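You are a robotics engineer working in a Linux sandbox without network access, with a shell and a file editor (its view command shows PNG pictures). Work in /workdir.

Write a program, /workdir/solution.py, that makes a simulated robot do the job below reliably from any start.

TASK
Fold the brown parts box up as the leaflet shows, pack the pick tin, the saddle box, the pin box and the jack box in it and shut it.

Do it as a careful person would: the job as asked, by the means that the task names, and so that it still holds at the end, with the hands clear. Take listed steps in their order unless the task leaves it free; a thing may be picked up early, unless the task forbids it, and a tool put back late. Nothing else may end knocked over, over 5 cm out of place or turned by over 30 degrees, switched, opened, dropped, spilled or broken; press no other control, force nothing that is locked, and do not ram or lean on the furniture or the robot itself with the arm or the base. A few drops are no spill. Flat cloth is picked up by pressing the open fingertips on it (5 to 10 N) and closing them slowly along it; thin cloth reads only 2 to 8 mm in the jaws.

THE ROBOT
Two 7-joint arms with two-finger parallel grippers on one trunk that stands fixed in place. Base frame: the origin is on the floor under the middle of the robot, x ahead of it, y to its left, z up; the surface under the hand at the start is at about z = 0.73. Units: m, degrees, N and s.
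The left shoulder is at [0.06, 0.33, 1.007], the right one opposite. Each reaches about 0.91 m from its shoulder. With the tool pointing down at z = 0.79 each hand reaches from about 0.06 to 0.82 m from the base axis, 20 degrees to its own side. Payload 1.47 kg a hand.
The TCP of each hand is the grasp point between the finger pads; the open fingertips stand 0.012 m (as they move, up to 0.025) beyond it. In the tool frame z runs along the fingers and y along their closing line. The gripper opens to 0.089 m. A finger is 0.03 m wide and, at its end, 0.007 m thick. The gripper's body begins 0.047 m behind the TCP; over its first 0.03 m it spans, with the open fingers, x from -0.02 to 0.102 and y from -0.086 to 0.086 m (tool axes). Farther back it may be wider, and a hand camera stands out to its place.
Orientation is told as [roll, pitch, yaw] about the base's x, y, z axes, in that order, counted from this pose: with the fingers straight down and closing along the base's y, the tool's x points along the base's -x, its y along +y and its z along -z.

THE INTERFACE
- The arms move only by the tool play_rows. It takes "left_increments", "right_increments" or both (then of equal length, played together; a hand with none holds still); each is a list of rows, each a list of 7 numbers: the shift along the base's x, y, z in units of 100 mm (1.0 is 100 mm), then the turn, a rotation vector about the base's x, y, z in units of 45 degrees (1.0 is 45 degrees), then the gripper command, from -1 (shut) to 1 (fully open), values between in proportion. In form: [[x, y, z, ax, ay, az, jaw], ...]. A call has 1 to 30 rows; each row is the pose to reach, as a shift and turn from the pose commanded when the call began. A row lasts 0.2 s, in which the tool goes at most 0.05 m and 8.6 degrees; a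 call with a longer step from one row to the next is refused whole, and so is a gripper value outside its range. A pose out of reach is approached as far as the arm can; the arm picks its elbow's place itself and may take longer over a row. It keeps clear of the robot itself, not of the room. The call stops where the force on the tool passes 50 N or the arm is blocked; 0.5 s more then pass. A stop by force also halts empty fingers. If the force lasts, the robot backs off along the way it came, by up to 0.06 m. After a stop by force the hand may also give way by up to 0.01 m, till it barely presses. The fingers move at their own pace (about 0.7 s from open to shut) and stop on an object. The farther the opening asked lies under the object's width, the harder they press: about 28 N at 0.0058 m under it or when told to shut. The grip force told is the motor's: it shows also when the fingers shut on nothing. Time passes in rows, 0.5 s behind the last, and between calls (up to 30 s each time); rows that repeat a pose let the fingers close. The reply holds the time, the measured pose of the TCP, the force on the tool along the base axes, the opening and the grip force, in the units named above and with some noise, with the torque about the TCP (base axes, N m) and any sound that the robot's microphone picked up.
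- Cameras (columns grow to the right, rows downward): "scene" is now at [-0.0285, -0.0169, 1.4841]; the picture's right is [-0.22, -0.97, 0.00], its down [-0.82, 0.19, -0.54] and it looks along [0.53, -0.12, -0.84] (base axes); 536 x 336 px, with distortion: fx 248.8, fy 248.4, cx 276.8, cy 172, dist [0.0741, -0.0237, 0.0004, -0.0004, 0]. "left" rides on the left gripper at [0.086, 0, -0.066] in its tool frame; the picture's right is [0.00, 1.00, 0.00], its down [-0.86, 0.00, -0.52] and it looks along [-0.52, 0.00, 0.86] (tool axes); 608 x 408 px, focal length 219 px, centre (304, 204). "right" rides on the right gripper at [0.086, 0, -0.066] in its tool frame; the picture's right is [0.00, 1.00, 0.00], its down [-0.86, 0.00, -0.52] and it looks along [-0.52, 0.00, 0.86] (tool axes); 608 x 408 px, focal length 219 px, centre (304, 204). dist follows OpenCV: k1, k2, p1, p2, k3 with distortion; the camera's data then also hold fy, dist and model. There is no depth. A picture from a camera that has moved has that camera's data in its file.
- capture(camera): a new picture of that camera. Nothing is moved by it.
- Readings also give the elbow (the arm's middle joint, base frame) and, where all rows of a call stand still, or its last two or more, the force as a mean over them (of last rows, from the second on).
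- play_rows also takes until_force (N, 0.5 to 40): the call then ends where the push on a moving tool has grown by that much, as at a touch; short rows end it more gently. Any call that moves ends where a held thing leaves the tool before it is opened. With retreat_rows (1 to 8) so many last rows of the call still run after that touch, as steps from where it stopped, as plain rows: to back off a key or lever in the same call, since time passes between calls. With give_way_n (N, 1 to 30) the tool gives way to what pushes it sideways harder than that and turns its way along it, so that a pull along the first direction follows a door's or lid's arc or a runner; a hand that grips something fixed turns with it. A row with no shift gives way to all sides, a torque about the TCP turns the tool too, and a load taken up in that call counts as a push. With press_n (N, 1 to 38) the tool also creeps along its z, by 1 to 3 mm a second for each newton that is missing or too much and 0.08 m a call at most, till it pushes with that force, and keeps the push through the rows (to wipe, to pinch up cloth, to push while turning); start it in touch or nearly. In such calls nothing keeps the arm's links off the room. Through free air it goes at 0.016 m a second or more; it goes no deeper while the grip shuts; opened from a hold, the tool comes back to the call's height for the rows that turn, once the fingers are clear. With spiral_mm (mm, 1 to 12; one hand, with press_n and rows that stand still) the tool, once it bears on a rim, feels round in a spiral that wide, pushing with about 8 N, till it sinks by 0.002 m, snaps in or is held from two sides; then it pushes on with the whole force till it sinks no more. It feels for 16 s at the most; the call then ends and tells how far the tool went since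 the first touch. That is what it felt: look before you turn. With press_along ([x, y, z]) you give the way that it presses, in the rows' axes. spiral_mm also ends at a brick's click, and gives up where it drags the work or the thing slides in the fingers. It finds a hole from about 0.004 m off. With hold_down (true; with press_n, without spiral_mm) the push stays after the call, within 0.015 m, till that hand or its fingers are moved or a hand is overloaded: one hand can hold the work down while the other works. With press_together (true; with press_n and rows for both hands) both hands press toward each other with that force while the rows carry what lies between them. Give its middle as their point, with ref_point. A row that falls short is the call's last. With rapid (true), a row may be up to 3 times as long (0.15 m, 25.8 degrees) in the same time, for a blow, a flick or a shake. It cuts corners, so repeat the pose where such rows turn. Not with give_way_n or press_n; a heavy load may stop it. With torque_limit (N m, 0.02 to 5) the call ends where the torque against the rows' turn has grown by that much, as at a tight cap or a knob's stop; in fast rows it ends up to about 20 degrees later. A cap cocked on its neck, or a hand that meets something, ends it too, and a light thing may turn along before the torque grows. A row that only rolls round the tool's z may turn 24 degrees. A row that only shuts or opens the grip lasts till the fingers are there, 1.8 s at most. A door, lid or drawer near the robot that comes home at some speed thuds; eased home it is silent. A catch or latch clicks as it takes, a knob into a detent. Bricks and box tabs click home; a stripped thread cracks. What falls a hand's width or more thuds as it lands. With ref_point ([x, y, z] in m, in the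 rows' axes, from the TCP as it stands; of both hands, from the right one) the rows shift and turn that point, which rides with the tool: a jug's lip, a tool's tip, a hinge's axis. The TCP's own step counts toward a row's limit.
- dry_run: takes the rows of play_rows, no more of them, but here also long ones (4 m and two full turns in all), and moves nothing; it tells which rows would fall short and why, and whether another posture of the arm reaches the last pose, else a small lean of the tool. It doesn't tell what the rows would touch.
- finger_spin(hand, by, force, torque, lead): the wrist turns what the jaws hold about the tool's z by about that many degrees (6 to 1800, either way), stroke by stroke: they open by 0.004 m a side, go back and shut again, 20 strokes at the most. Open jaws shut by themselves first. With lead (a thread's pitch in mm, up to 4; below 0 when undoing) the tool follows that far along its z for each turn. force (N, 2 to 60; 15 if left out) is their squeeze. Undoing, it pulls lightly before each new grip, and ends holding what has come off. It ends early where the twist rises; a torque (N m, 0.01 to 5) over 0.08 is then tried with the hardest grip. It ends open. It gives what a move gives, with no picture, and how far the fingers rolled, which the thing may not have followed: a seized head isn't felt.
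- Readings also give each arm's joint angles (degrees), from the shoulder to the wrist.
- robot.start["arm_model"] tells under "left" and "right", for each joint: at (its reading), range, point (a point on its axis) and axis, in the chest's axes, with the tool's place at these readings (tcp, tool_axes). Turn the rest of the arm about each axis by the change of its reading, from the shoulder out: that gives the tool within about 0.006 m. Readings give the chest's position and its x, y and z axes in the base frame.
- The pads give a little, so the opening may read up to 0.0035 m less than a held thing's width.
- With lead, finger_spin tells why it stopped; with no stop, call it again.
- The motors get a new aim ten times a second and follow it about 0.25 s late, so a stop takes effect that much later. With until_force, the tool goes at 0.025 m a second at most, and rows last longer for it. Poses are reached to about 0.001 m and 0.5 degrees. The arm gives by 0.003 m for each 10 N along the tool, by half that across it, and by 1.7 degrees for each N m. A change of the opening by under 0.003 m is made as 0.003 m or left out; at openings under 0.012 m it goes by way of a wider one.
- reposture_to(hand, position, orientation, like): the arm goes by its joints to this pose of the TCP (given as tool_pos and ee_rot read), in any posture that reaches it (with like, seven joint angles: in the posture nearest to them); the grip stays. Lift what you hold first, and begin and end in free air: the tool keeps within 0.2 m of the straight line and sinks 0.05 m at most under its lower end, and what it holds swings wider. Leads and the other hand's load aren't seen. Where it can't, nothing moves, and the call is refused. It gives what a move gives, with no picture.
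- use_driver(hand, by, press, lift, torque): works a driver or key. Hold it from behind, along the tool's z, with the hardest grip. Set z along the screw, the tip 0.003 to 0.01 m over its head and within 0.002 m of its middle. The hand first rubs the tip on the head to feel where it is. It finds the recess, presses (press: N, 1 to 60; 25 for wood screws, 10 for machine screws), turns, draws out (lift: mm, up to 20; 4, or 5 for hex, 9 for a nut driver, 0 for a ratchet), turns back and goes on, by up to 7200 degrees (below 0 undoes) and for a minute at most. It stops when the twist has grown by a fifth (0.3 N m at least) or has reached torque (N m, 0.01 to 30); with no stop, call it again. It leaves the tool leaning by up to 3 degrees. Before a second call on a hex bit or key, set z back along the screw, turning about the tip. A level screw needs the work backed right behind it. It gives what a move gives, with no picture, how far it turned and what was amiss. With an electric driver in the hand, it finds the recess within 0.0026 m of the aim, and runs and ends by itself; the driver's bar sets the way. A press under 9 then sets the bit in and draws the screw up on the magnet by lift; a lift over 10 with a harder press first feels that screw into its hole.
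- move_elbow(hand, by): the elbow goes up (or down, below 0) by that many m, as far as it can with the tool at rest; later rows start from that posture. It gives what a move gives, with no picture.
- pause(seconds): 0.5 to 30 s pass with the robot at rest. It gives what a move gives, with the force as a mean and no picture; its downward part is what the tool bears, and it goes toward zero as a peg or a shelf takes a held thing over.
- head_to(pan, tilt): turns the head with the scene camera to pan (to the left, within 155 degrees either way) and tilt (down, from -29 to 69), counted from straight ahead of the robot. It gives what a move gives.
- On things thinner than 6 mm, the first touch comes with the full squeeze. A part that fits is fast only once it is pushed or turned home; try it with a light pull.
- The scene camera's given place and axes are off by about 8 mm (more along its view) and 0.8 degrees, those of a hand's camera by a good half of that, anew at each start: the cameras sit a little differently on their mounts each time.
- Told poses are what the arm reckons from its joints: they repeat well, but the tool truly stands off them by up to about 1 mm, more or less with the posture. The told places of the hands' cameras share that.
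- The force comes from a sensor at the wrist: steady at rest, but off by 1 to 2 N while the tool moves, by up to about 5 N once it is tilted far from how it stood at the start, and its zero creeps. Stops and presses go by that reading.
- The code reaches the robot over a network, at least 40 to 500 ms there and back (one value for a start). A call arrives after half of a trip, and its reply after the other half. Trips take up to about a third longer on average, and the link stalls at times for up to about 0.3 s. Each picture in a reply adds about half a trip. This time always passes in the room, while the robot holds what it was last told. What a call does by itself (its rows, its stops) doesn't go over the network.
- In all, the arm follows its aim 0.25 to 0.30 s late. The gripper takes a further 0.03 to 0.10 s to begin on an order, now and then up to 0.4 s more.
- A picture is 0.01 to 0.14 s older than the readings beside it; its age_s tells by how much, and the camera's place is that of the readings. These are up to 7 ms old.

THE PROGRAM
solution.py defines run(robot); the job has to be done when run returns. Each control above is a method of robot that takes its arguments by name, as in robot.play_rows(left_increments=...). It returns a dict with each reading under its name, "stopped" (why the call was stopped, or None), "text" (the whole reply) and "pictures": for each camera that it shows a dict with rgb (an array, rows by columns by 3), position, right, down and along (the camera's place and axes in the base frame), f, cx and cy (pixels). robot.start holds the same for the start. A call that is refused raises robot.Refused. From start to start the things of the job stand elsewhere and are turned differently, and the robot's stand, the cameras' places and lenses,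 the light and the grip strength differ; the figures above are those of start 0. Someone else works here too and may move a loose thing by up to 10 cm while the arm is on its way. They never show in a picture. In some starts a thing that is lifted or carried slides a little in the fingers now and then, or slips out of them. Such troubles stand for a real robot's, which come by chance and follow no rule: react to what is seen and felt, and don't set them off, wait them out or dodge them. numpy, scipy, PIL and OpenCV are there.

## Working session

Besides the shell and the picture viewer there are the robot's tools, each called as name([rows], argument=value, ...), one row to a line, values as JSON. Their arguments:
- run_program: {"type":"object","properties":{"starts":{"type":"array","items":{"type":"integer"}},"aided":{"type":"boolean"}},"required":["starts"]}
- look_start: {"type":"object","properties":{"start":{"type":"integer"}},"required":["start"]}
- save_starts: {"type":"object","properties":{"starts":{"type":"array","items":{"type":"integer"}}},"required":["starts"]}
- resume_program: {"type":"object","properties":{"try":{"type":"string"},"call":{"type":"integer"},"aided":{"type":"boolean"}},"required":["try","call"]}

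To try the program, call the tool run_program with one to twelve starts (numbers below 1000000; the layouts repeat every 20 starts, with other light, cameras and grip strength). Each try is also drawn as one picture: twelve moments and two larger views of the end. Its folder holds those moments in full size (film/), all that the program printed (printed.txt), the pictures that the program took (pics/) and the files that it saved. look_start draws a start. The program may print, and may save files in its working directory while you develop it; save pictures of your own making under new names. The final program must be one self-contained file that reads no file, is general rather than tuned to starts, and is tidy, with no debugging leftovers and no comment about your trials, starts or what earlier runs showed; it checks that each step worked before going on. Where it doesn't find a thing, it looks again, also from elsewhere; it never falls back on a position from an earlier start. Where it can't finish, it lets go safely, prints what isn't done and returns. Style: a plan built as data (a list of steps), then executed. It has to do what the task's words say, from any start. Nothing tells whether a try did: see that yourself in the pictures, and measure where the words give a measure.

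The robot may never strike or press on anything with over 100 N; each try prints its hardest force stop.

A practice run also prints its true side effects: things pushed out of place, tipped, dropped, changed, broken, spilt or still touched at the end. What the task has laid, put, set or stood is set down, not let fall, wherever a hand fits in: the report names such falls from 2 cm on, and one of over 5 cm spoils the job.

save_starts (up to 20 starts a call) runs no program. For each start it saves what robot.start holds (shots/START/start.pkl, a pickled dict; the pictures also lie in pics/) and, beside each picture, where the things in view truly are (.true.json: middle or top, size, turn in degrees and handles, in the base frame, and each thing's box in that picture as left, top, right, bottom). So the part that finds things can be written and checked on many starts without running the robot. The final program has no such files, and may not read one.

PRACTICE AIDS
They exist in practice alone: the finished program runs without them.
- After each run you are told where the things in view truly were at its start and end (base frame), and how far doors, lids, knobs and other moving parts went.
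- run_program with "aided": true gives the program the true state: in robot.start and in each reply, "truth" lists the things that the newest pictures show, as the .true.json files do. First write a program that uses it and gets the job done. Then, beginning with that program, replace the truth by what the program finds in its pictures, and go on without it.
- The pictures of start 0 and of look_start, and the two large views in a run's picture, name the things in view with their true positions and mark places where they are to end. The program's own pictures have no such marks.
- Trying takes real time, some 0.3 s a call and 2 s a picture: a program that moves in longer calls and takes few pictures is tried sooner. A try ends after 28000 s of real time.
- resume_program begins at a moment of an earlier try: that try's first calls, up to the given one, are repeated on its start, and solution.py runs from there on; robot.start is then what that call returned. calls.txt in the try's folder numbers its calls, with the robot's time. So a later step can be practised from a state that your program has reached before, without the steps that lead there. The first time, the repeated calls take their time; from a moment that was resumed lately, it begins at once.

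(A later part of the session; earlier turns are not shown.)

```bash
cd /workdir && ls && cat mk.sh && cat src/motion.py && wc -l src/*.py exp.py
```

```text
crop.py
exp.py
lib0.py
mk.sh
pics
runs
shots
solution.py
src
start0
t.py
t1.py
v
#!/bin/bash
cd /workdir; cat src/motion.py src/dev.py exp.py > solution.py
import re

import numpy as np
import cv2
from scipy.spatial.transform import Rotation as Rot

MM = 1e-3
DOWN = np.diag([-1.0, 1.0, -1.0])
FULL = 0.0889
TABLE = 0.73


def rot(axis, deg):
    return Rot.from_euler(axis, deg, degrees=True).as_matrix()


def tip_length(gap):
    side = 0.03547 - (FULL - gap) / 2
    return 0.012 + np.sqrt(0.055 ** 2 - side ** 2) - 0.04204


class Pose:
    """A hand's pose: the point between the fingers' ends, the tool's axes and the opening."""

    def __init__(self, tip, axes, gap):
        self.tip, self.axes, self.gap = np.array(tip, float), np.array(axes, float), float(gap)

    @property
    def tcp(self):
        return self.tip - self.axes[:, 2] * tip_length(self.gap)

    def shifted(self, by):
        return Pose(self.tip + by, self.axes, self.gap)

    def opened(self, gap):
        return Pose(self.tip, self.axes, gap)

    def toward(self, other, part):
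        turn = Rot.from_matrix(other.axes @ self.axes.T).as_rotvec()
        return Pose(self.tip + part * (other.tip - self.tip), Rot.from_rotvec(part * turn).as_matrix() @ self.axes,
                    self.gap + part * (other.gap - self.gap))


def angle_between(a, b):
    return np.degrees(Rot.from_matrix(a @ b.T).magnitude())


class Chain:
    """One arm's kinematics, in the base frame."""

    def __init__(self, model, chest, chest_axes):
        self.zero, self.limits = np.radians(model["at"]), np.radians(model["range"])
        self.points = chest + np.array(model["point"]) @ chest_axes
        self.spin = np.array(model["axis"]) @ chest_axes
        self.spin /= np.linalg.norm(self.spin, axis=1)[:, None]
        self.tcp = chest + np.array(model["tcp"]) @ chest_axes
        self.axes = Rot.from_matrix((np.array(model["tool_axes"]) @ chest_axes).T).as_matrix()

    def forward(self, q):
        turns = Rot.from_rotvec(self.spin * (q - self.zero)[:, None]).as_matrix()
        r, t, points, spins = np.eye(3), np.zeros(3), [], []
        for turn, point, spin in zip(turns, self.points, self.spin):
            points.append(r @ point + t)
            spins.append(r @ spin)
            r, t = r @ turn, t + r @ (point - turn @ point)
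        return r @ self.tcp + t, r @ self.axes, np.array(points), np.array(spins)

    def solve(self, pose, q, rest, margin=0.1):
        """Joint angles that reach the pose, drawn toward the rest posture; None if there are none near q."""
        weight = np.array([0.3, 0.3, 1.0, 0.0, 0.3, 0.1, 0.02])
        for step in range(80):
            tcp, axes, points, spins = self.forward(q)
            error = np.r_[pose.tcp - tcp, 0.3 * Rot.from_matrix(pose.axes @ axes.T).as_rotvec()]
            if step > 25 and np.linalg.norm(error) < 5e-4:
                return q
            jac = np.vstack([np.cross(spins, tcp - points).T, 0.3 * spins.T])
            inverse = jac.T @ np.linalg.inv(jac @ jac.T + 1e-4 * np.eye(6))
            change = inverse @ error + (step < 25) * 0.5 * (np.eye(7) - inverse @ jac) @ (weight * (rest - q))
            change *= min(1.0, 0.4 / (np.abs(change).max() + 1e-9))
            q = np.clip(q + change, self.limits[:, 0] + margin, self.limits[:, 1] - margin)
        return None

    def posture(self, pose):
        """An elbow-up posture with a straight forearm and the last joint well inside its range."""
        reach = pose.tcp - 0.25 * pose.axes[:, 2] - self.points[0]
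        swing = np.arctan2(reach[1], reach[0]) * self.spin[0, 2]
        rest = np.r_[swing, np.radians([15, 0, 115, 0, 60, 0])]
        best = None
        for roll in (0, 2, -2):
            for bend in (1, -0.6):
                q = self.solve(pose, np.r_[rest[:5], bend, roll], rest)
                if q is not None:
                    cost = np.sum(np.array([0.3, 0.3, 1, 0, 0.5, 0.1, 0.1]) * (q - rest) ** 2)
                    if best is None or cost < best[0]:
                        best = cost, q
        return None if best is None else np.degrees(best[1])


class Arms:
    def __init__(self, robot):
        self.robot, self.last = robot, robot.start
        chest, chest_axes = np.array(self.last["chest position"]), np.array(self.last["chest axes"])
        self.chain = {h: Chain(m, chest, chest_axes) for h, m in self.last["arm_model"].items()}
        self.aim = {h: self.measured(h) for h in ("left", "right")}

    def measured(self, hand, gap=None):
        axes = Rot.from_euler("xyz", self.last[hand + "_ee_rot"], degrees=True).as_matrix() @ DOWN
        gap = min(FULL, max(0.0, self.last[hand + "_opening"])) if gap is None else gap
        return Pose(np.array(self.last[hand + "_tool_pos"]) + axes[:, 2] * tip_length(gap), axes, gap)

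    def force(self, hand):
        return np.array(self.last[hand + "_ft_force"])

    def rows(self, hand, poses):
        base = self.aim[hand]
        return [[*map(float, (p.tcp - base.tcp) * 10),
                 *map(float, Rot.from_matrix(p.axes @ base.axes.T).as_rotvec(degrees=True) / 45),
                 float(np.clip(2 * p.gap / FULL - 1, -1, 1))] for p in poses]

    def play(self, poses, holding=False, **options):
        """Plays poses as rows and returns why they stopped early, if they did."""
        done, count = 0, len(next(iter(poses.values())))
        while done < count:
            part = {h: p[done:done + 30] for h, p in poses.items()}
            self.last = self.robot.play_rows(**{h + "_increments": self.rows(h, p) for h, p in part.items()}, **options)
            short = [v for k, v in self.last.items() if "out of reach" in k]
            why = self.last["stopped"] or (short[0] if short else None)
            for h, p in part.items():
                self.aim[h] = self.measured(h, p[-1].gap) if why or "press_n" in options else p[-1]
            if self.last["stopped"]:
                self.aim = {h: self.measured(h, p.gap) for h, p in self.aim.items()}
            if why and "left the tool" in why and not holding and not options:
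                done += int(re.search(r"row (\d+)", why).group(1))
                rest = {h: p[min(done, count - 1):] for h, p in poses.items()}
                lead = self.between({h: [self.aim[h], p[0]] for h, p in rest.items()}, 0.1, 30)
                return self.play({h: lead[h] + p[1:] for h, p in rest.items()})
            if why:
                print("STOP", round(self.last["time_s"]), why[:150])
                return why
            done += 30
        return None

    @staticmethod
    def between(ways, speed, turn):
        poses = {h: [] for h in ways}
        for i in range(len(next(iter(ways.values()))) - 1):
            seconds = max(max(np.linalg.norm(w[i + 1].tcp - w[i].tcp) / speed, np.linalg.norm(w[i + 1].tip - w[i].tip) / speed,
                              angle_between(w[i + 1].axes, w[i].axes) / turn,
                              abs(w[i + 1].gap - w[i].gap) / 0.1) for w in ways.values())
            n = max(1, int(np.ceil(seconds / 0.2 - 1e-6)))
            for h, w in ways.items():
                poses[h] += [w[i].toward(w[i + 1], (k + 1) / n) for k in range(n)]
        return poses

    def move(self, ways, speed=0.2, turn=40.0, rest=0, wait=0, **options):
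        ways = {h: w if isinstance(w, list) else [w] for h, w in ways.items()}
        length = max(len(w) for w in ways.values())
        poses = self.between({h: [self.aim[h]] + w + [w[-1]] * (length - len(w)) for h, w in ways.items()}, speed, turn)
        return self.play({h: [self.aim[h]] * wait + p + [p[-1]] * rest for h, p in poses.items()}, **options)

    def jump(self, hand, pose, like=None):
        angles = Rot.from_matrix(pose.axes @ DOWN).as_euler("xyz", degrees=True)
        tcp = pose.opened(self.aim[hand].gap).tcp
        like = self.chain[hand].posture(pose) if like is None else like
        more = {} if like is None else {"like": [float(v) for v in like]}
        self.last = self.robot.reposture_to(hand=hand, position=[float(v) for v in tcp], orientation=[float(v) for v in angles], **more)
        self.aim[hand] = self.measured(hand, self.aim[hand].gap)

    def turn_of(self, hand, axes):
        """The tool's turn about the vertical, counted within the range that this arm's wrist has."""
        x, y, z, w = Rot.from_matrix(axes @ DOWN).as_quat()
        low = -50 if hand == "left" else -310
        return (np.degrees(2 * np.arctan2(z, w)) - low) % 360 + low

    def way(self, hand, pose, height):
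        """Waypoints up to a height, across with the wrist turning the way that it can, and down to the pose."""
        now = self.aim[hand]
        high = [Pose([*p.tip[:2], max(p.tip[2], TABLE + height)], p.axes, p.gap) for p in (now, pose)]
        turns = [self.turn_of(hand, p.axes) for p in high]
        leans = [Pose(p.tip, p.axes @ DOWN @ rot("z", -t), p.gap) for p, t in zip(high, turns)]
        across = []
        for part in (0.25, 0.5, 0.75, 1.0):
            p = leans[0].toward(leans[1], part)
            across.append(Pose(p.tip, p.axes @ rot("z", turns[0] + part * (turns[1] - turns[0])) @ DOWN, p.gap))
        return [high[0], high[0]] + across + [across[-1], high[1].toward(pose, 0.5), high[1].toward(pose, 0.8), pose]

    def go(self, poses, height=0.1):
        return self.move({h: self.way(h, p, height) for h, p in poses.items()}, speed=0.24, turn=42)
  243 src/dev.py
  188 src/motion.py
   14 exp.py
  445 total
```

```bash
cd /workdir && cat src/dev.py
```

```text
import pickle, time
np.set_printoptions(precision=1, suppress=True, linewidth=200)
L,R='left','right'
OTHER={L:R,R:L}
def truth(robot, cams=('scene',)):
    out={}
    for c in cams:
        r=robot.capture(camera=c)
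        for t in r['truth']['things'] if isinstance(r['truth'],dict) else r['truth']: out[t['name'].replace('brown parts box ','')]=t
    return out
SH={'left side':'LS','right side':'RS','left front ear':'LFE','right front ear':'RFE','left back ear':'LBE','right back ear':'RBE','front wall':'FW','wall top':'WT','inner wall':'IW','back wall':'BW','lid':'LID','left lid wing':'LW','right lid wing':'RW','lid flap':'FL'}
SEEN={}
def show(tag,T):
    b=T.get('brown parts box')
    now={v:round(T[k]['now']) for k,v in SH.items() if k in T}; print(tag,b and [round(c*1e3) for c in b['centre']]+[round(b['yaw']),b['tilt']],' '.join(f'{v}={n}' for v,n in now.items() if abs(n-SEEN.get(v,0))>1.5)); SEEN.update({v:n for v,n in now.items() if abs(n-SEEN.get(v,0))>1.5})
    return T
PIV={'left side':(-86.5,0),'right side':(86.5,0),'back wall':(0,69.1),'front wall':(0,-69.1)}
class Fr:
    def __init__(s,xy,yaw): s.o=np.array([xy[0],xy[1],.73]); s.yaw=yaw; s.R=rot('z',yaw)
    def p(s,x,y,z): return s.o+s.R@np.array([x,y,z])*MM
    def pose(s,x,y,z,axes,gap=0): return Pose(s.p(x,y,z),s.R@axes,gap*MM)
    def inv(s,p): return s.R.T@(p-s.o)/MM
def frame(T):
    b=T['brown parts box']; pts=[((0,0),b['centre'][:2])]+[(v,T[k]['pivot'][:2]) for k,v in PIV.items() if k in T]
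    a=np.array([p[0] for p in pts])*MM; c=np.array([p[1] for p in pts])
    am,cm=a.mean(0),c.mean(0); H=(a-am).T@(c-cm); yaw=np.degrees(np.arctan2(H[0,1]-H[1,0],H[0,0]+H[1,1])) if len(pts)>2 else b['yaw']
    yaw=b['yaw']+np.clip((yaw-b['yaw']+180)%360-180,-.5,.5)
    return Fr(cm-rot('z',yaw)[:2,:2]@am,yaw)
def cs(a): return np.cos(np.radians(a)),np.sin(np.radians(a))
def down(yaw,lean=0,toward=0):
    "tool yaw; body leans by lean toward the direction toward"
    return rot('z',toward)@rot('y',lean)@rot('z',yaw-toward)@DOWN
class Hinge:
    def __init__(s,F,at,out,cam=1):
        s.o=F.p(*at,0); s.out=F.R@np.array([*out,0.]); s.up=np.array([0,0,1.]); s.al=np.cross(s.up,s.out); s.cam=cam
    def pose(s,d,z,lean,gap,t=0,ref=1):
        c,n=cs(lean); zt=-(n*s.out+c*s.up); e=-c*s.out+n*s.up; y=s.cam*e
        return Pose(s.o+(d*s.out+z*s.up+t*s.al+ref*e*gap/2)*MM,np.c_[np.cross(y,zt),y,zt],gap*MM)
    def at(s,a,gap,r=22,t=0): return s.pose(r*cs(a)[0],1.5+r*cs(a)[1],90-a,gap,t,ref=0)
    def where(s,A,h,ref=1):
        m=A.measured(h); p=m.tip-ref*s.cam*m.axes[:,1]*m.gap/2-s.o
        return np.array([p@s.out,p[2],p@s.al])/MM
    def f(s,A,h): f=A.force(h); return np.array([f@s.out,f[2],f@s.al])
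    def pr(s,A,h,tag,ref=1): print(tag,(A.last['stopped'] or '')[:70],s.where(A,h,ref),s.f(A,h),round(A.last[h+'_opening']*1e3,1),[v for k,v in A.last.items() if 'sound' in k or 'hear' in k] or '')
HOME={L:Pose([.40,.33,.90],down(180),FULL),R:Pose([.40,-.33,.90],down(-180),FULL)}
def home(A,*hands): A.go({h:HOME[h] for h in hands},.15)
def hold(A,h,F,x,y,toward,yaw=None,lean=25,deep=11):
    ax=down(toward+180 if yaw is None else yaw,lean,toward)
    A.go({h:F.pose(x,y,14,ax)}); 
    A.move({h:[F.pose(x,y,9,ax),F.pose(x,y,9-deep,ax)]},speed=.03); print('hold',F.inv(A.measured(h).tip),F.R.T@A.force(h))
def lift(A,h,H,w=49.5,t=0):
    l0=5; g=50
    A.go({h:H.pose(w+6,20,l0,g,t)},.08); A.move({h:[H.pose(w+6,8,l0,g,t),H.pose(w+6,-2,l0,g,t)]},speed=.04); z0=H.where(A,h)[1]; H.pr(A,h,'table')
    A.move({h:[H.pose(w+4,z0,l0,g,t),H.pose(w-9,z0,l0,g,t)]},speed=.03); H.pr(A,h,'load')
    e=w+1.5
    def arc(a,r,lean,gap,under=1.2): return H.pose(e-w+r*cs(a)[0]+under*cs(a)[1],z0+1.2+r*cs(a)[1]-under*cs(a)[0],lean,gap,t)
    A.move({h:[arc(a,w-9.5,l0+a*.8,g) for a in (6,12,18,24,30,36,42)]},speed=.04); H.pr(A,h,'lift')
    A.move({h:[arc(42,w+8.5,38,g),H.pose(e+6,z0+5.4,38,24,t)]},speed=.06)
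    A.move({h:H.pose(e-12,z0+5.4,38,24,t)},speed=.04); H.pr(A,h,'in')
    return arc
def side(A,h,H):
    arc=lift(A,h,H)
    A.move({h:[arc(a,r,l,24,1.5) for a,r,l in ((25,36,38),(40,30,38),(55,25,35),(70,22,20))]},speed=.04)
    A.move({h:H.at(70,0)},rest=1); H.pr(A,h,'grip')
def drag(A,h,F,G):
    p=A.aim[h]; way=[]
    for u in np.linspace(0,1,9)[1:]:
        Q=rot('z',u*(G.yaw-F.yaw)); way.append(Pose(F.o+u*(G.o-F.o)+Q@(p.tip-F.o),Q@p.axes,p.gap))
    A.move({h:way},speed=.1,turn=30)
def ears(A,h,F,sy,lean=15,top=138):
    ax=down(90*sy+180,lean,90*sy)
    for sx in (-1,1):
        def pin(a,r,far):
            c,n=cs(a); return F.pose(sx*(93-r*n*.95+(-13 if far else 13)),sy*(65.6+r*c+11),16,ax)
        A.go({h:pin(-28,45,0)},.075)
        way=[pin(a,44,0) for a in (0,30,60,85)]+[pin(a,36,1) for a in (100,120,top)]
        A.move({h:way},speed=.07); print('ear',F.inv(A.measured(h).tip),F.R.T@A.force(h)); show('',truth(A.robot))
        A.move({h:way[-2:-5:-1]},speed=.1)
def tips(H,inner,outer,t=0):
    "pose from the inner corners of both fingers' ends (d,z)"
    i,o=np.array(inner,float),np.array(outer,float); v=i-o
    return H.pose(*o,np.degrees(np.arctan2(v[1],-v[0])),np.hypot(*v),t)
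_play=Arms.play; LOG=[]
def play(self,*a,**k):
    r=_play(self,*a,**k); LOG.append((self.last['time_s'],{h:(p.tip,p.axes,p.gap) for h,p in self.aim.items()})); pickle.dump(LOG,open('aims.pkl','wb')); return r
Arms.play=play
def resume(A,run):
    LOG[:]=[e for e in pickle.load(open(f'/workdir/runs/{run}/aims.pkl','rb')) if e[0]<=A.last['time_s']+.3]
    A.aim={h:Pose(*v) for h,v in LOG[-1][1].items()}
def u(a): return np.array(cs(a))
def chain(fw,wt,iw,r): return np.array([0,1.5])+49*u(fw)+6.9*u(fw+wt)+r*u(fw+wt+iw)
def press(A,F,deep=11,wait=6):
    H={L:Hinge(F,(-86.5,0),(-1,0),cam=1),R:Hinge(F,(86.5,0),(1,0),cam=-1)}
    def P(h,d,z,l=15): return H[h].pose(d,z,l,0,ref=0)
    path=[(12,34),(-10,35),(-24,32)]
    A.move({h:[P(h,*p) for p in path+[(-29,28),(-29-.62*deep,28-.79*deep)]] for h in H},speed=.06)
    A.robot.pause(seconds=wait); show('pressed',truth(A.robot))
    A.move({h:[P(h,*p) for p in path[::-1]+[(40,30)]] for h in H},speed=.08)
def ears(A,h,F,sy,lean=15,top=138,wait=0):
    ax=down(90*sy+180,lean,90*sy)
    for sx in (-1,1):
        def pin(a,r,far):
            c,n=cs(a); return F.pose(sx*(87-r*n*.95+(-13 if far else 13)),sy*(65.6+r*c+11),16,ax)
        A.go({h:pin(-48,45,0)},.075)
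        way=[pin(a,44,0) for a in (-20,0,30,60,85)]+[pin(a,36,1) for a in (100,120,top)]
        A.move({h:way},speed=.07)
        if wait: A.robot.pause(seconds=wait)
        print('ear',F.R.T@A.force(h),end=' '); show('',truth(A.robot))
        A.move({h:way[-2:-5:-1]},speed=.1)
def curl(A,h,H,w=103,t=0):
    l0=5; g=50
    A.go({h:H.pose(w+8,20,l0,g,t)},.09); A.move({h:[H.pose(w+8,8,l0,g,t),H.pose(w+8,-2,l0,g,t)]},speed=.04); z0=H.where(A,h)[1]; H.pr(A,h,'table')
    A.move({h:[H.pose(w+4,z0,l0,g,t),H.pose(w-6,z0,l0,g,t)]},speed=.03); H.pr(A,h,'load')
    def arc(a,r,lean,gap,under=1.2): return H.pose(r*cs(a)[0]+under*cs(a)[1],z0+1.2+r*cs(a)[1]-under*cs(a)[0],lean,gap,t)
    A.move({h:[H.pose(*p,t) for p in ((96,14,15,50),(93,27,30,50),(87,38,45,40),(78,44,48,36),(68,44,48,36),(55,40,48,30))]},speed=.04,turn=25); H.pr(A,h,'under')
    return arc
def hold(A,h,F,x,y,toward,yaw=None,lean=18,deep=12,go=True):
    ax=down(toward+180 if yaw is None else yaw,lean,toward); z=3+15*cs(lean)[1]
    if go: A.go({h:F.pose(x,y,z+6,ax)})
    else: A.move({h:[A.aim[h].shifted([0,0,.02]),F.pose(x,y,z+6,ax)]},speed=.06)
    A.move({h:[F.pose(x,y,z,ax),F.pose(x,y,z-deep,ax)]},speed=.03,rest=2)
    A.move({h:A.aim[h].shifted(A.force(h)*[1,1,0]/1600)},rest=1); print('hold',F.inv(A.measured(h).tip),F.R.T@A.force(h))
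def pry(A,h,H,w,path,n=8,t=0):
    g=50
    A.go({h:H.pose(w+6,20,3,g,t)},.08); A.move({h:[H.pose(w+6,8,3,g,t),H.pose(w+6,-2,3,g,t)]},speed=.04); z0=H.where(A,h)[1]
    A.move({h:H.pose(w+6,z0,3,g,t)})
    A.play({h:[A.aim[h]]*8},press_n=n,press_along=list(-H.out)); H.pr(A,h,'edge')
    e=H.where(A,h)[0]
    A.move({h:[H.pose(e+d,z0+z,l,g,t) for d,z,l in path]},speed=.018,press_n=n,press_along=list(-H.out)); H.pr(A,h,'top'); show('',truth(A.robot))
    return e,z0
def pry(A,h,H,w,path,n=8,t=0):
    g=50; e=w+4
    A.go({h:H.pose(w+6,20,3,g,t)},.08); A.move({h:[H.pose(w+6,8,3,g,t),H.pose(w+6,-2,3,g,t)]},speed=.04); z0=H.where(A,h)[1]
    A.move({h:H.pose(e,z0,3,g,t)})
    why=A.move({h:[H.pose(e+d,z0+z,l,g,t) for d,z,l in path]},speed=.02,wait=8,press_n=n,press_along=list(-H.out)); H.pr(A,h,'top'); show('',truth(A.robot))
    assert not why
    return z0
def hold(A,h,F,x,y,toward,yaw=None,lean=18,n=28,go=True,height=.1):
    ax=down(toward+180 if yaw is None else yaw,lean,toward); z=3+15*cs(lean)[1]
    A.go({h:F.pose(x,y,z+6,ax)},height)
    A.move({h:[F.pose(x,y,z,ax),F.pose(x,y,z-n/2,ax)]},speed=.03,rest=2)
    A.move({h:A.aim[h].shifted(A.force(h)*[1,1,0]/1600)},rest=1); keep=A.aim[h]
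    A.play({h:[A.aim[h]]*3},press_n=n,press_along=[0,0,-1],hold_down=True); print('hold',F.inv(A.measured(h).tip),F.R.T@A.force(h))
def swing(p,o,axis,a):
    Q=Rot.from_rotvec(np.array(axis)*np.radians(a)).as_matrix(); return Pose(o+Q@(p.tip-o),Q@p.axes,p.gap)
def crease(A,h,H,w,top=155,t=0,n=12,wait=4):
    z0=pry(A,h,H,w,[(w*(cs(a)[0]-1),w*cs(a)[1],3+.7*a) for a in (12,24,36,48)],n=n,t=t)
    def arc(a,r,lean,gap=24): return H.pose(r*cs(a)[0]+1.5*cs(a)[1],1.5+r*cs(a)[1]-1.5*cs(a)[0],lean,gap,t)
    A.move({h:[arc(40,w-2,38,50),arc(30,w+12,38,40)]},speed=.04); A.move({h:H.pose(w+7,z0+5.4,38,24,t)},speed=.06); show('set',truth(A.robot))
    r=w*.55
    A.move({h:[H.pose(w-12,z0+5.4,38,24,t)]+[arc(a,q,l) for a,q,l in ((25,w-13,38),(40,w-16,38),(60,r,28),(80,r,10),(98,r,-8))]},speed=.04); show('ramp',truth(A.robot))
    A.move({h:[arc(a,q,l) for a,q,l in ((80,r,10),(60,r,28),(40,r,38))]},speed=.05)
    A.move({h:[arc(40,w+14,38),H.pose(w+16,22,20,0,t,ref=0),H.pose(w+6,14,20,0,t,ref=0)]},speed=.08)
    q=w*.72
    def pin(a): c,s_=cs(a); return H.pose(q*c+4*s_+4,1.5+q*s_-1.5*c+1,15,0,t,ref=0)
    way=[H.pose(24,20,18,0,t,ref=0),H.pose(10,q,15,0,t,ref=0)]+[pin(a) for a in np.linspace(110,top,4)]
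    A.move({h:way},speed=.05); A.robot.pause(seconds=wait); H.pr(A,h,'pin',0); show('',truth(A.robot))
    A.move({h:way[-2::-1]+[H.pose(30,30,15,0,t,ref=0)]},speed=.025); show('done',truth(A.robot))
def tipped(F,p,tau,phi,push=0,r=15):
    "grip pose p with the tray tipped by tau and the tool by phi"
    o=F.p(0,69.1,1.5); ax=-F.R[:,0]; g=p.tip-r*MM*p.axes[:,2]
    c=swing(Pose(g,p.axes,0),o,ax,tau).tip; c=c+(o-c)/np.linalg.norm(o-c)*push*MM; axes=swing(p,o,ax,phi).axes
    return Pose(c+r*MM*axes[:,2],axes,0)
def crease(A,h,H,w,top=165,t=0,n=12,wait=4):
    z0=pry(A,h,H,w,[(w*(cs(a)[0]-1),w*cs(a)[1],3+.7*a) for a in (12,24,36,48)],n=n,t=t)
    def arc(a,r,lean,gap=24): return H.pose(r*cs(a)[0]+1.5*cs(a)[1],1.5+r*cs(a)[1]-1.5*cs(a)[0],lean,gap,t)
    A.move({h:[arc(40,w-2,38,50),arc(30,w+12,38,40),H.pose(w+7,z0+5.4,38,24,t)]},speed=.05)
    r=w*.55
    A.move({h:[H.pose(w-12,z0+5.4,38,24,t)]+[arc(a,q,l) for a,q,l in ((25,w-13,38),(40,w-16,38),(60,r,28),(80,r,10),(92,r,0))]},speed=.04); show('ramp',truth(A.robot))
    A.move({h:[arc(a,q,l) for a,q,l in ((80,r,10),(60,r,28),(40,r,38))]+[arc(40,w+14,38),H.pose(w+16,22,20,0,t,ref=0),H.pose(w+6,14,20,0,t,ref=0)]},speed=.06)
    q=w*.62
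    def pin(a): c,s_=cs(a); return H.pose(q*c+4*s_+4,1.5+q*s_-1.5*c+1,15,0,t,ref=0)
    way=[H.pose(24,20,18,0,t,ref=0),H.pose(10,q,15,0,t,ref=0)]+[pin(a) for a in np.linspace(110,top,4)]
    A.move({h:way},speed=.05); A.robot.pause(seconds=wait); H.pr(A,h,'pin',0); show('',truth(A.robot))
    A.move({h:way[-2::-1]+[H.pose(30,30,15,0,t,ref=0)]},speed=.025); show('done',truth(A.robot))
def up(A,*hands,by=.07): A.move({h:A.aim[h].shifted([0,0,by]) for h in hands},speed=.12)
class Logged:
    def __init__(s,robot): s.r=robot; s.start=robot.start; s.Refused=robot.Refused; s.f=open('log.txt','w')
    def __getattr__(s,n):
        def call(**k):
            r=getattr(s.r,n)(**k)
            if n!='capture':
                s.f.write(f"{r.get('time_s')} {n} {[a for a in k if 'incr' not in a]} {r.get('stopped')} "+' '.join(f"\n   {h[0]} q={r[h+'_joint angles']} p={r[h+'_tool_pos']} f={r[h+'_ft_force']} o={r[h+'_opening']}" for h in (L,R) if h+'_increments' in k or k.get('hand')==h)+' '+str({a:v for a,v in r.items() if not any(w in a for w in ('left_','right_','time_s','chest','head','text','pictures','truth','stopped'))} or '')+'\n'); s.f.flush()
            return r
        return call
def sync(A,*hands):
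    for h in hands: A.aim[h]=A.measured(h,A.aim[h].gap)
def up(A,*hands,by=.07): A.move({h:A.aim[h].shifted([0,0,by]) for h in hands},speed=.12); sync(A,*hands)
def reset(A,*hands):
    for h in hands: A.jump(h,HOME[h])
def frame2(T):
    P={'lid':(0,118),'left lid wing':(-82,182),'right lid wing':(82,182),'lid flap':(0,246)}
    yaw=T['brown parts box']['yaw']; pts=[(v,T[k]['pivot'][:2]) for k,v in P.items() if k in T]
    a=np.array([p[0] for p in pts])*MM; c=np.array([p[1] for p in pts]); am,cm=a.mean(0),c.mean(0); H=(a-am).T@(c-cm)
    if len(pts)>2: yaw+=np.clip((np.degrees(np.arctan2(H[0,1]-H[1,0],H[0,0]+H[1,1]))-yaw+180)%360-180,-.5,.5)
    return Fr(cm-rot('z',yaw)[:2,:2]@am,yaw)
def regrip(A,F,tau):
    H=Hinge(F,(0,-69.1),(0,-1),cam=-1); p=H.pose(-3.5,10,0,0,ref=0); q=tipped(F,p,tau,tau)
    A.go({L:q.opened(.04).shifted(-.06*q.axes[:,2])},.17); A.move({L:[q.opened(.04),q]},speed=.08,rest=1); print('regrip',A.last['left_opening'],A.force(L)); return p
def letgo(A):
    q=A.aim[L].opened(.04); A.move({L:[q,q.shifted(-.06*q.axes[:,2])]},speed=.08); home(A,L)
def support(n,lean):
    a=u(90-lean); e=u(-lean)
    return max((sx*w*e+s*a)@n for w,s in ((4,0),(13,9),(13,30)) for sx in (1,-1))
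def pusher(F,th,lean,r=100,x=25,extra=0,b=None):
    b=min(th,90) if b is None else b
    p=np.array([69.1,1.5])+48.9*u(b)+r*u(th)+(1.5+support(u(th+90),lean)-extra)*u(th-90)
    return F.pose(x,*p,down(180,lean,90))
def heard(A): return [v for k,v in A.last.items() if 'hear' in k or 'sound' in k] or ''
def crease(A,h,H,w,top=165,t=0,n=12,wait=4):
    z0=pry(A,h,H,w,[(w*(cs(a)[0]-1),w*cs(a)[1],3+.7*a) for a in (12,24,36,48)],n=n,t=t)
    def arc(a,r,lean,gap=24): return H.pose(r*cs(a)[0]+1.5*cs(a)[1],1.5+r*cs(a)[1]-1.5*cs(a)[0],lean,gap,t)
    A.move({h:[arc(40,w-2,38,50),arc(30,w+12,38,40),H.pose(w+7,z0+5.4,38,24,t)]},speed=.05)
    r=w*.55
    A.move({h:[H.pose(w-12,z0+5.4,38,24,t)]+[arc(a,q,l) for a,q,l in ((25,w-13,38),(40,w-16,38),(60,r,28),(80,r,10),(92,r,0))]},speed=.04); show('ramp',truth(A.robot))
    back=[arc(a,q,l) for a,q,l in ((80,r,10),(60,r,28),(40,r,38))]+[arc(40,w+14,38)]
    if not top: A.move({h:back},speed=.06); return
    A.move({h:back+[H.pose(w+16,22,20,0,t,ref=0),H.pose(w+6,14,20,0,t,ref=0)]},speed=.06)
    q=w*.62
    def pin(a): c,s_=cs(a); return H.pose(q*c+4*s_+4,1.5+q*s_-1.5*c+1,15,0,t,ref=0)
    way=[H.pose(24,20,18,0,t,ref=0),H.pose(10,q,15,0,t,ref=0)]+[pin(a) for a in np.linspace(110,top,4)]
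    A.move({h:way},speed=.05); A.robot.pause(seconds=wait); H.pr(A,h,'pin',0); show('',truth(A.robot))
    A.move({h:way[-2::-1]+[H.pose(30,30,15,0,t,ref=0)]},speed=.025); show('done',truth(A.robot))
def grab(A,h,q,height=.17,gap=.036):
    A.go({h:q.opened(gap).shifted(-.05*q.axes[:,2])},height); A.move({h:[q.opened(gap),q]},speed=.08,rest=1); print('grab',A.last[h+'_opening'],A.force(h))
SIZE={'pick tin':(56,38,16),'saddle box':(58,34,17),'pin box':(52,36,16),'jack box':(54,40,18)}
SLOT={'saddle box':(-36,27),'pin box':(39,27),'pick tin':(37,-22),'jack box':(-38,-22)}
def pack(A,F,name,T):
    it=T[name]; l=SIZE[name][0]; yaw=(it['yaw']+90)%180-90-90; I=Fr(it['centre'][:2],yaw); ax=down(0)
    A.go({R:I.pose(0,0,30,ax,l+16)},.09); A.move({R:[I.pose(0,0,5,ax,l+16),I.pose(0,0,5,ax,l-8)]},speed=.08,rest=1); o=A.last['right_opening']
    x,y=SLOT[name]; ax=down(-90)
    A.go({R:F.pose(x,y,66,ax,l-8)},.09); A.robot.pause(seconds=1); w=A.force(R)
    A.move({R:F.pose(x,y,7,ax,l-8)},speed=.06); print(name,o,w,A.force(R))
    A.move({R:[F.pose(x,y,7,ax,l+6),F.pose(x,y,70,ax,l+6)]},speed=.1)
def lidpush(F,th,extra=0,x=20):
    return pusher(F,th,np.interp(th,(90,150),(45,28)),r=np.interp(th,(41,90,150),(100,80,55)),x=x,extra=extra)
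def tucker(F,th,a,r=27,x=-20,extra=0):
    p=np.array([69.1,50.4])+128*u(th)+r*u(th+a)+(1.5+support(u(th+a+90),-45)-extra)*u(th+a-90)
    return F.pose(x,p[0],max(p[1],59),down(180,45,-90))
def clamp(F,th,extra=0,gap=76,back=70.5):
    O=np.array([back,45.]); B=np.array([69.1,50.4])+(1.5-extra)*u(th-90)-O; b=B@u(th); r=-b+np.sqrt(b*b-B@B+gap**2)
    return tips(Hinge(F,(0,0),(0,1),cam=1),O+B+r*u(th),O)
```

```bash
cd /workdir && cat exp.py
```

```text
def run(robot):
    robot=Logged(robot); A=Arms(robot); F=frame(truth(robot)); ax=down(180,52,-90)
    def s(tag): print(tag,F.R.T@A.force(L),F.R.T@A.force(R),round(A.last['left_opening']*1e3),heard(A),end=' '); show('',truth(robot,('scene','left','right'))); assert A.force(L)[2]<25
    A.go({R:F.pose(0,-60,68,ax),L:pusher(F,41,45,extra=-45,r=135,x=0)},.17); A.move({R:[F.pose(0,-60,58,ax),F.pose(0,-60,51,ax)]},speed=.03,rest=2); s('hold')
    A.move({L:pusher(F,39,45,x=0,extra=-8)},speed=.1)
    A.move({L:[pusher(F,t,45,r=np.interp(t,(41,90,138),(100,80,68)),x=0) for t in np.linspace(45,138,9)]},speed=.08); s(138)
    A.move({L:clamp(F,138)},speed=.04); s('clamp')
    A.move({R:[F.pose(0,-61,62,ax),F.pose(0,-100,75,ax),F.pose(0,-100,150,down(180,45,-90)),tucker(F,138,40,r=30,x=0,extra=-10)]},speed=.1); s('over')
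    for way in (((138,50),(139,65),(140,80)),((142,95),(145,112)),((150,114),(155,115)),((159,115),),((164,113),)):
        A.move({L:[clamp(F,t,1) for t,a in way],R:[tucker(F,t,a,r=32,x=0) for t,a in way]},speed=.04); s(way[-1])
    A.move({R:F.pose(0,-100,70,down(180,45,-90))},speed=.04); s('off')
    A.move({L:[clamp(F,t,2) for t in (170,175,180)]},speed=.02); s(180)
    A.move({L:clamp(F,180,7)},speed=.02); robot.pause(seconds=8); s('deep')
    A.move({L:[A.aim[L].shifted([0,.006,.005]),A.aim[L].shifted([0,.012,.035])]},speed=.01); s('free'); robot.pause(seconds=10); s('later')
```

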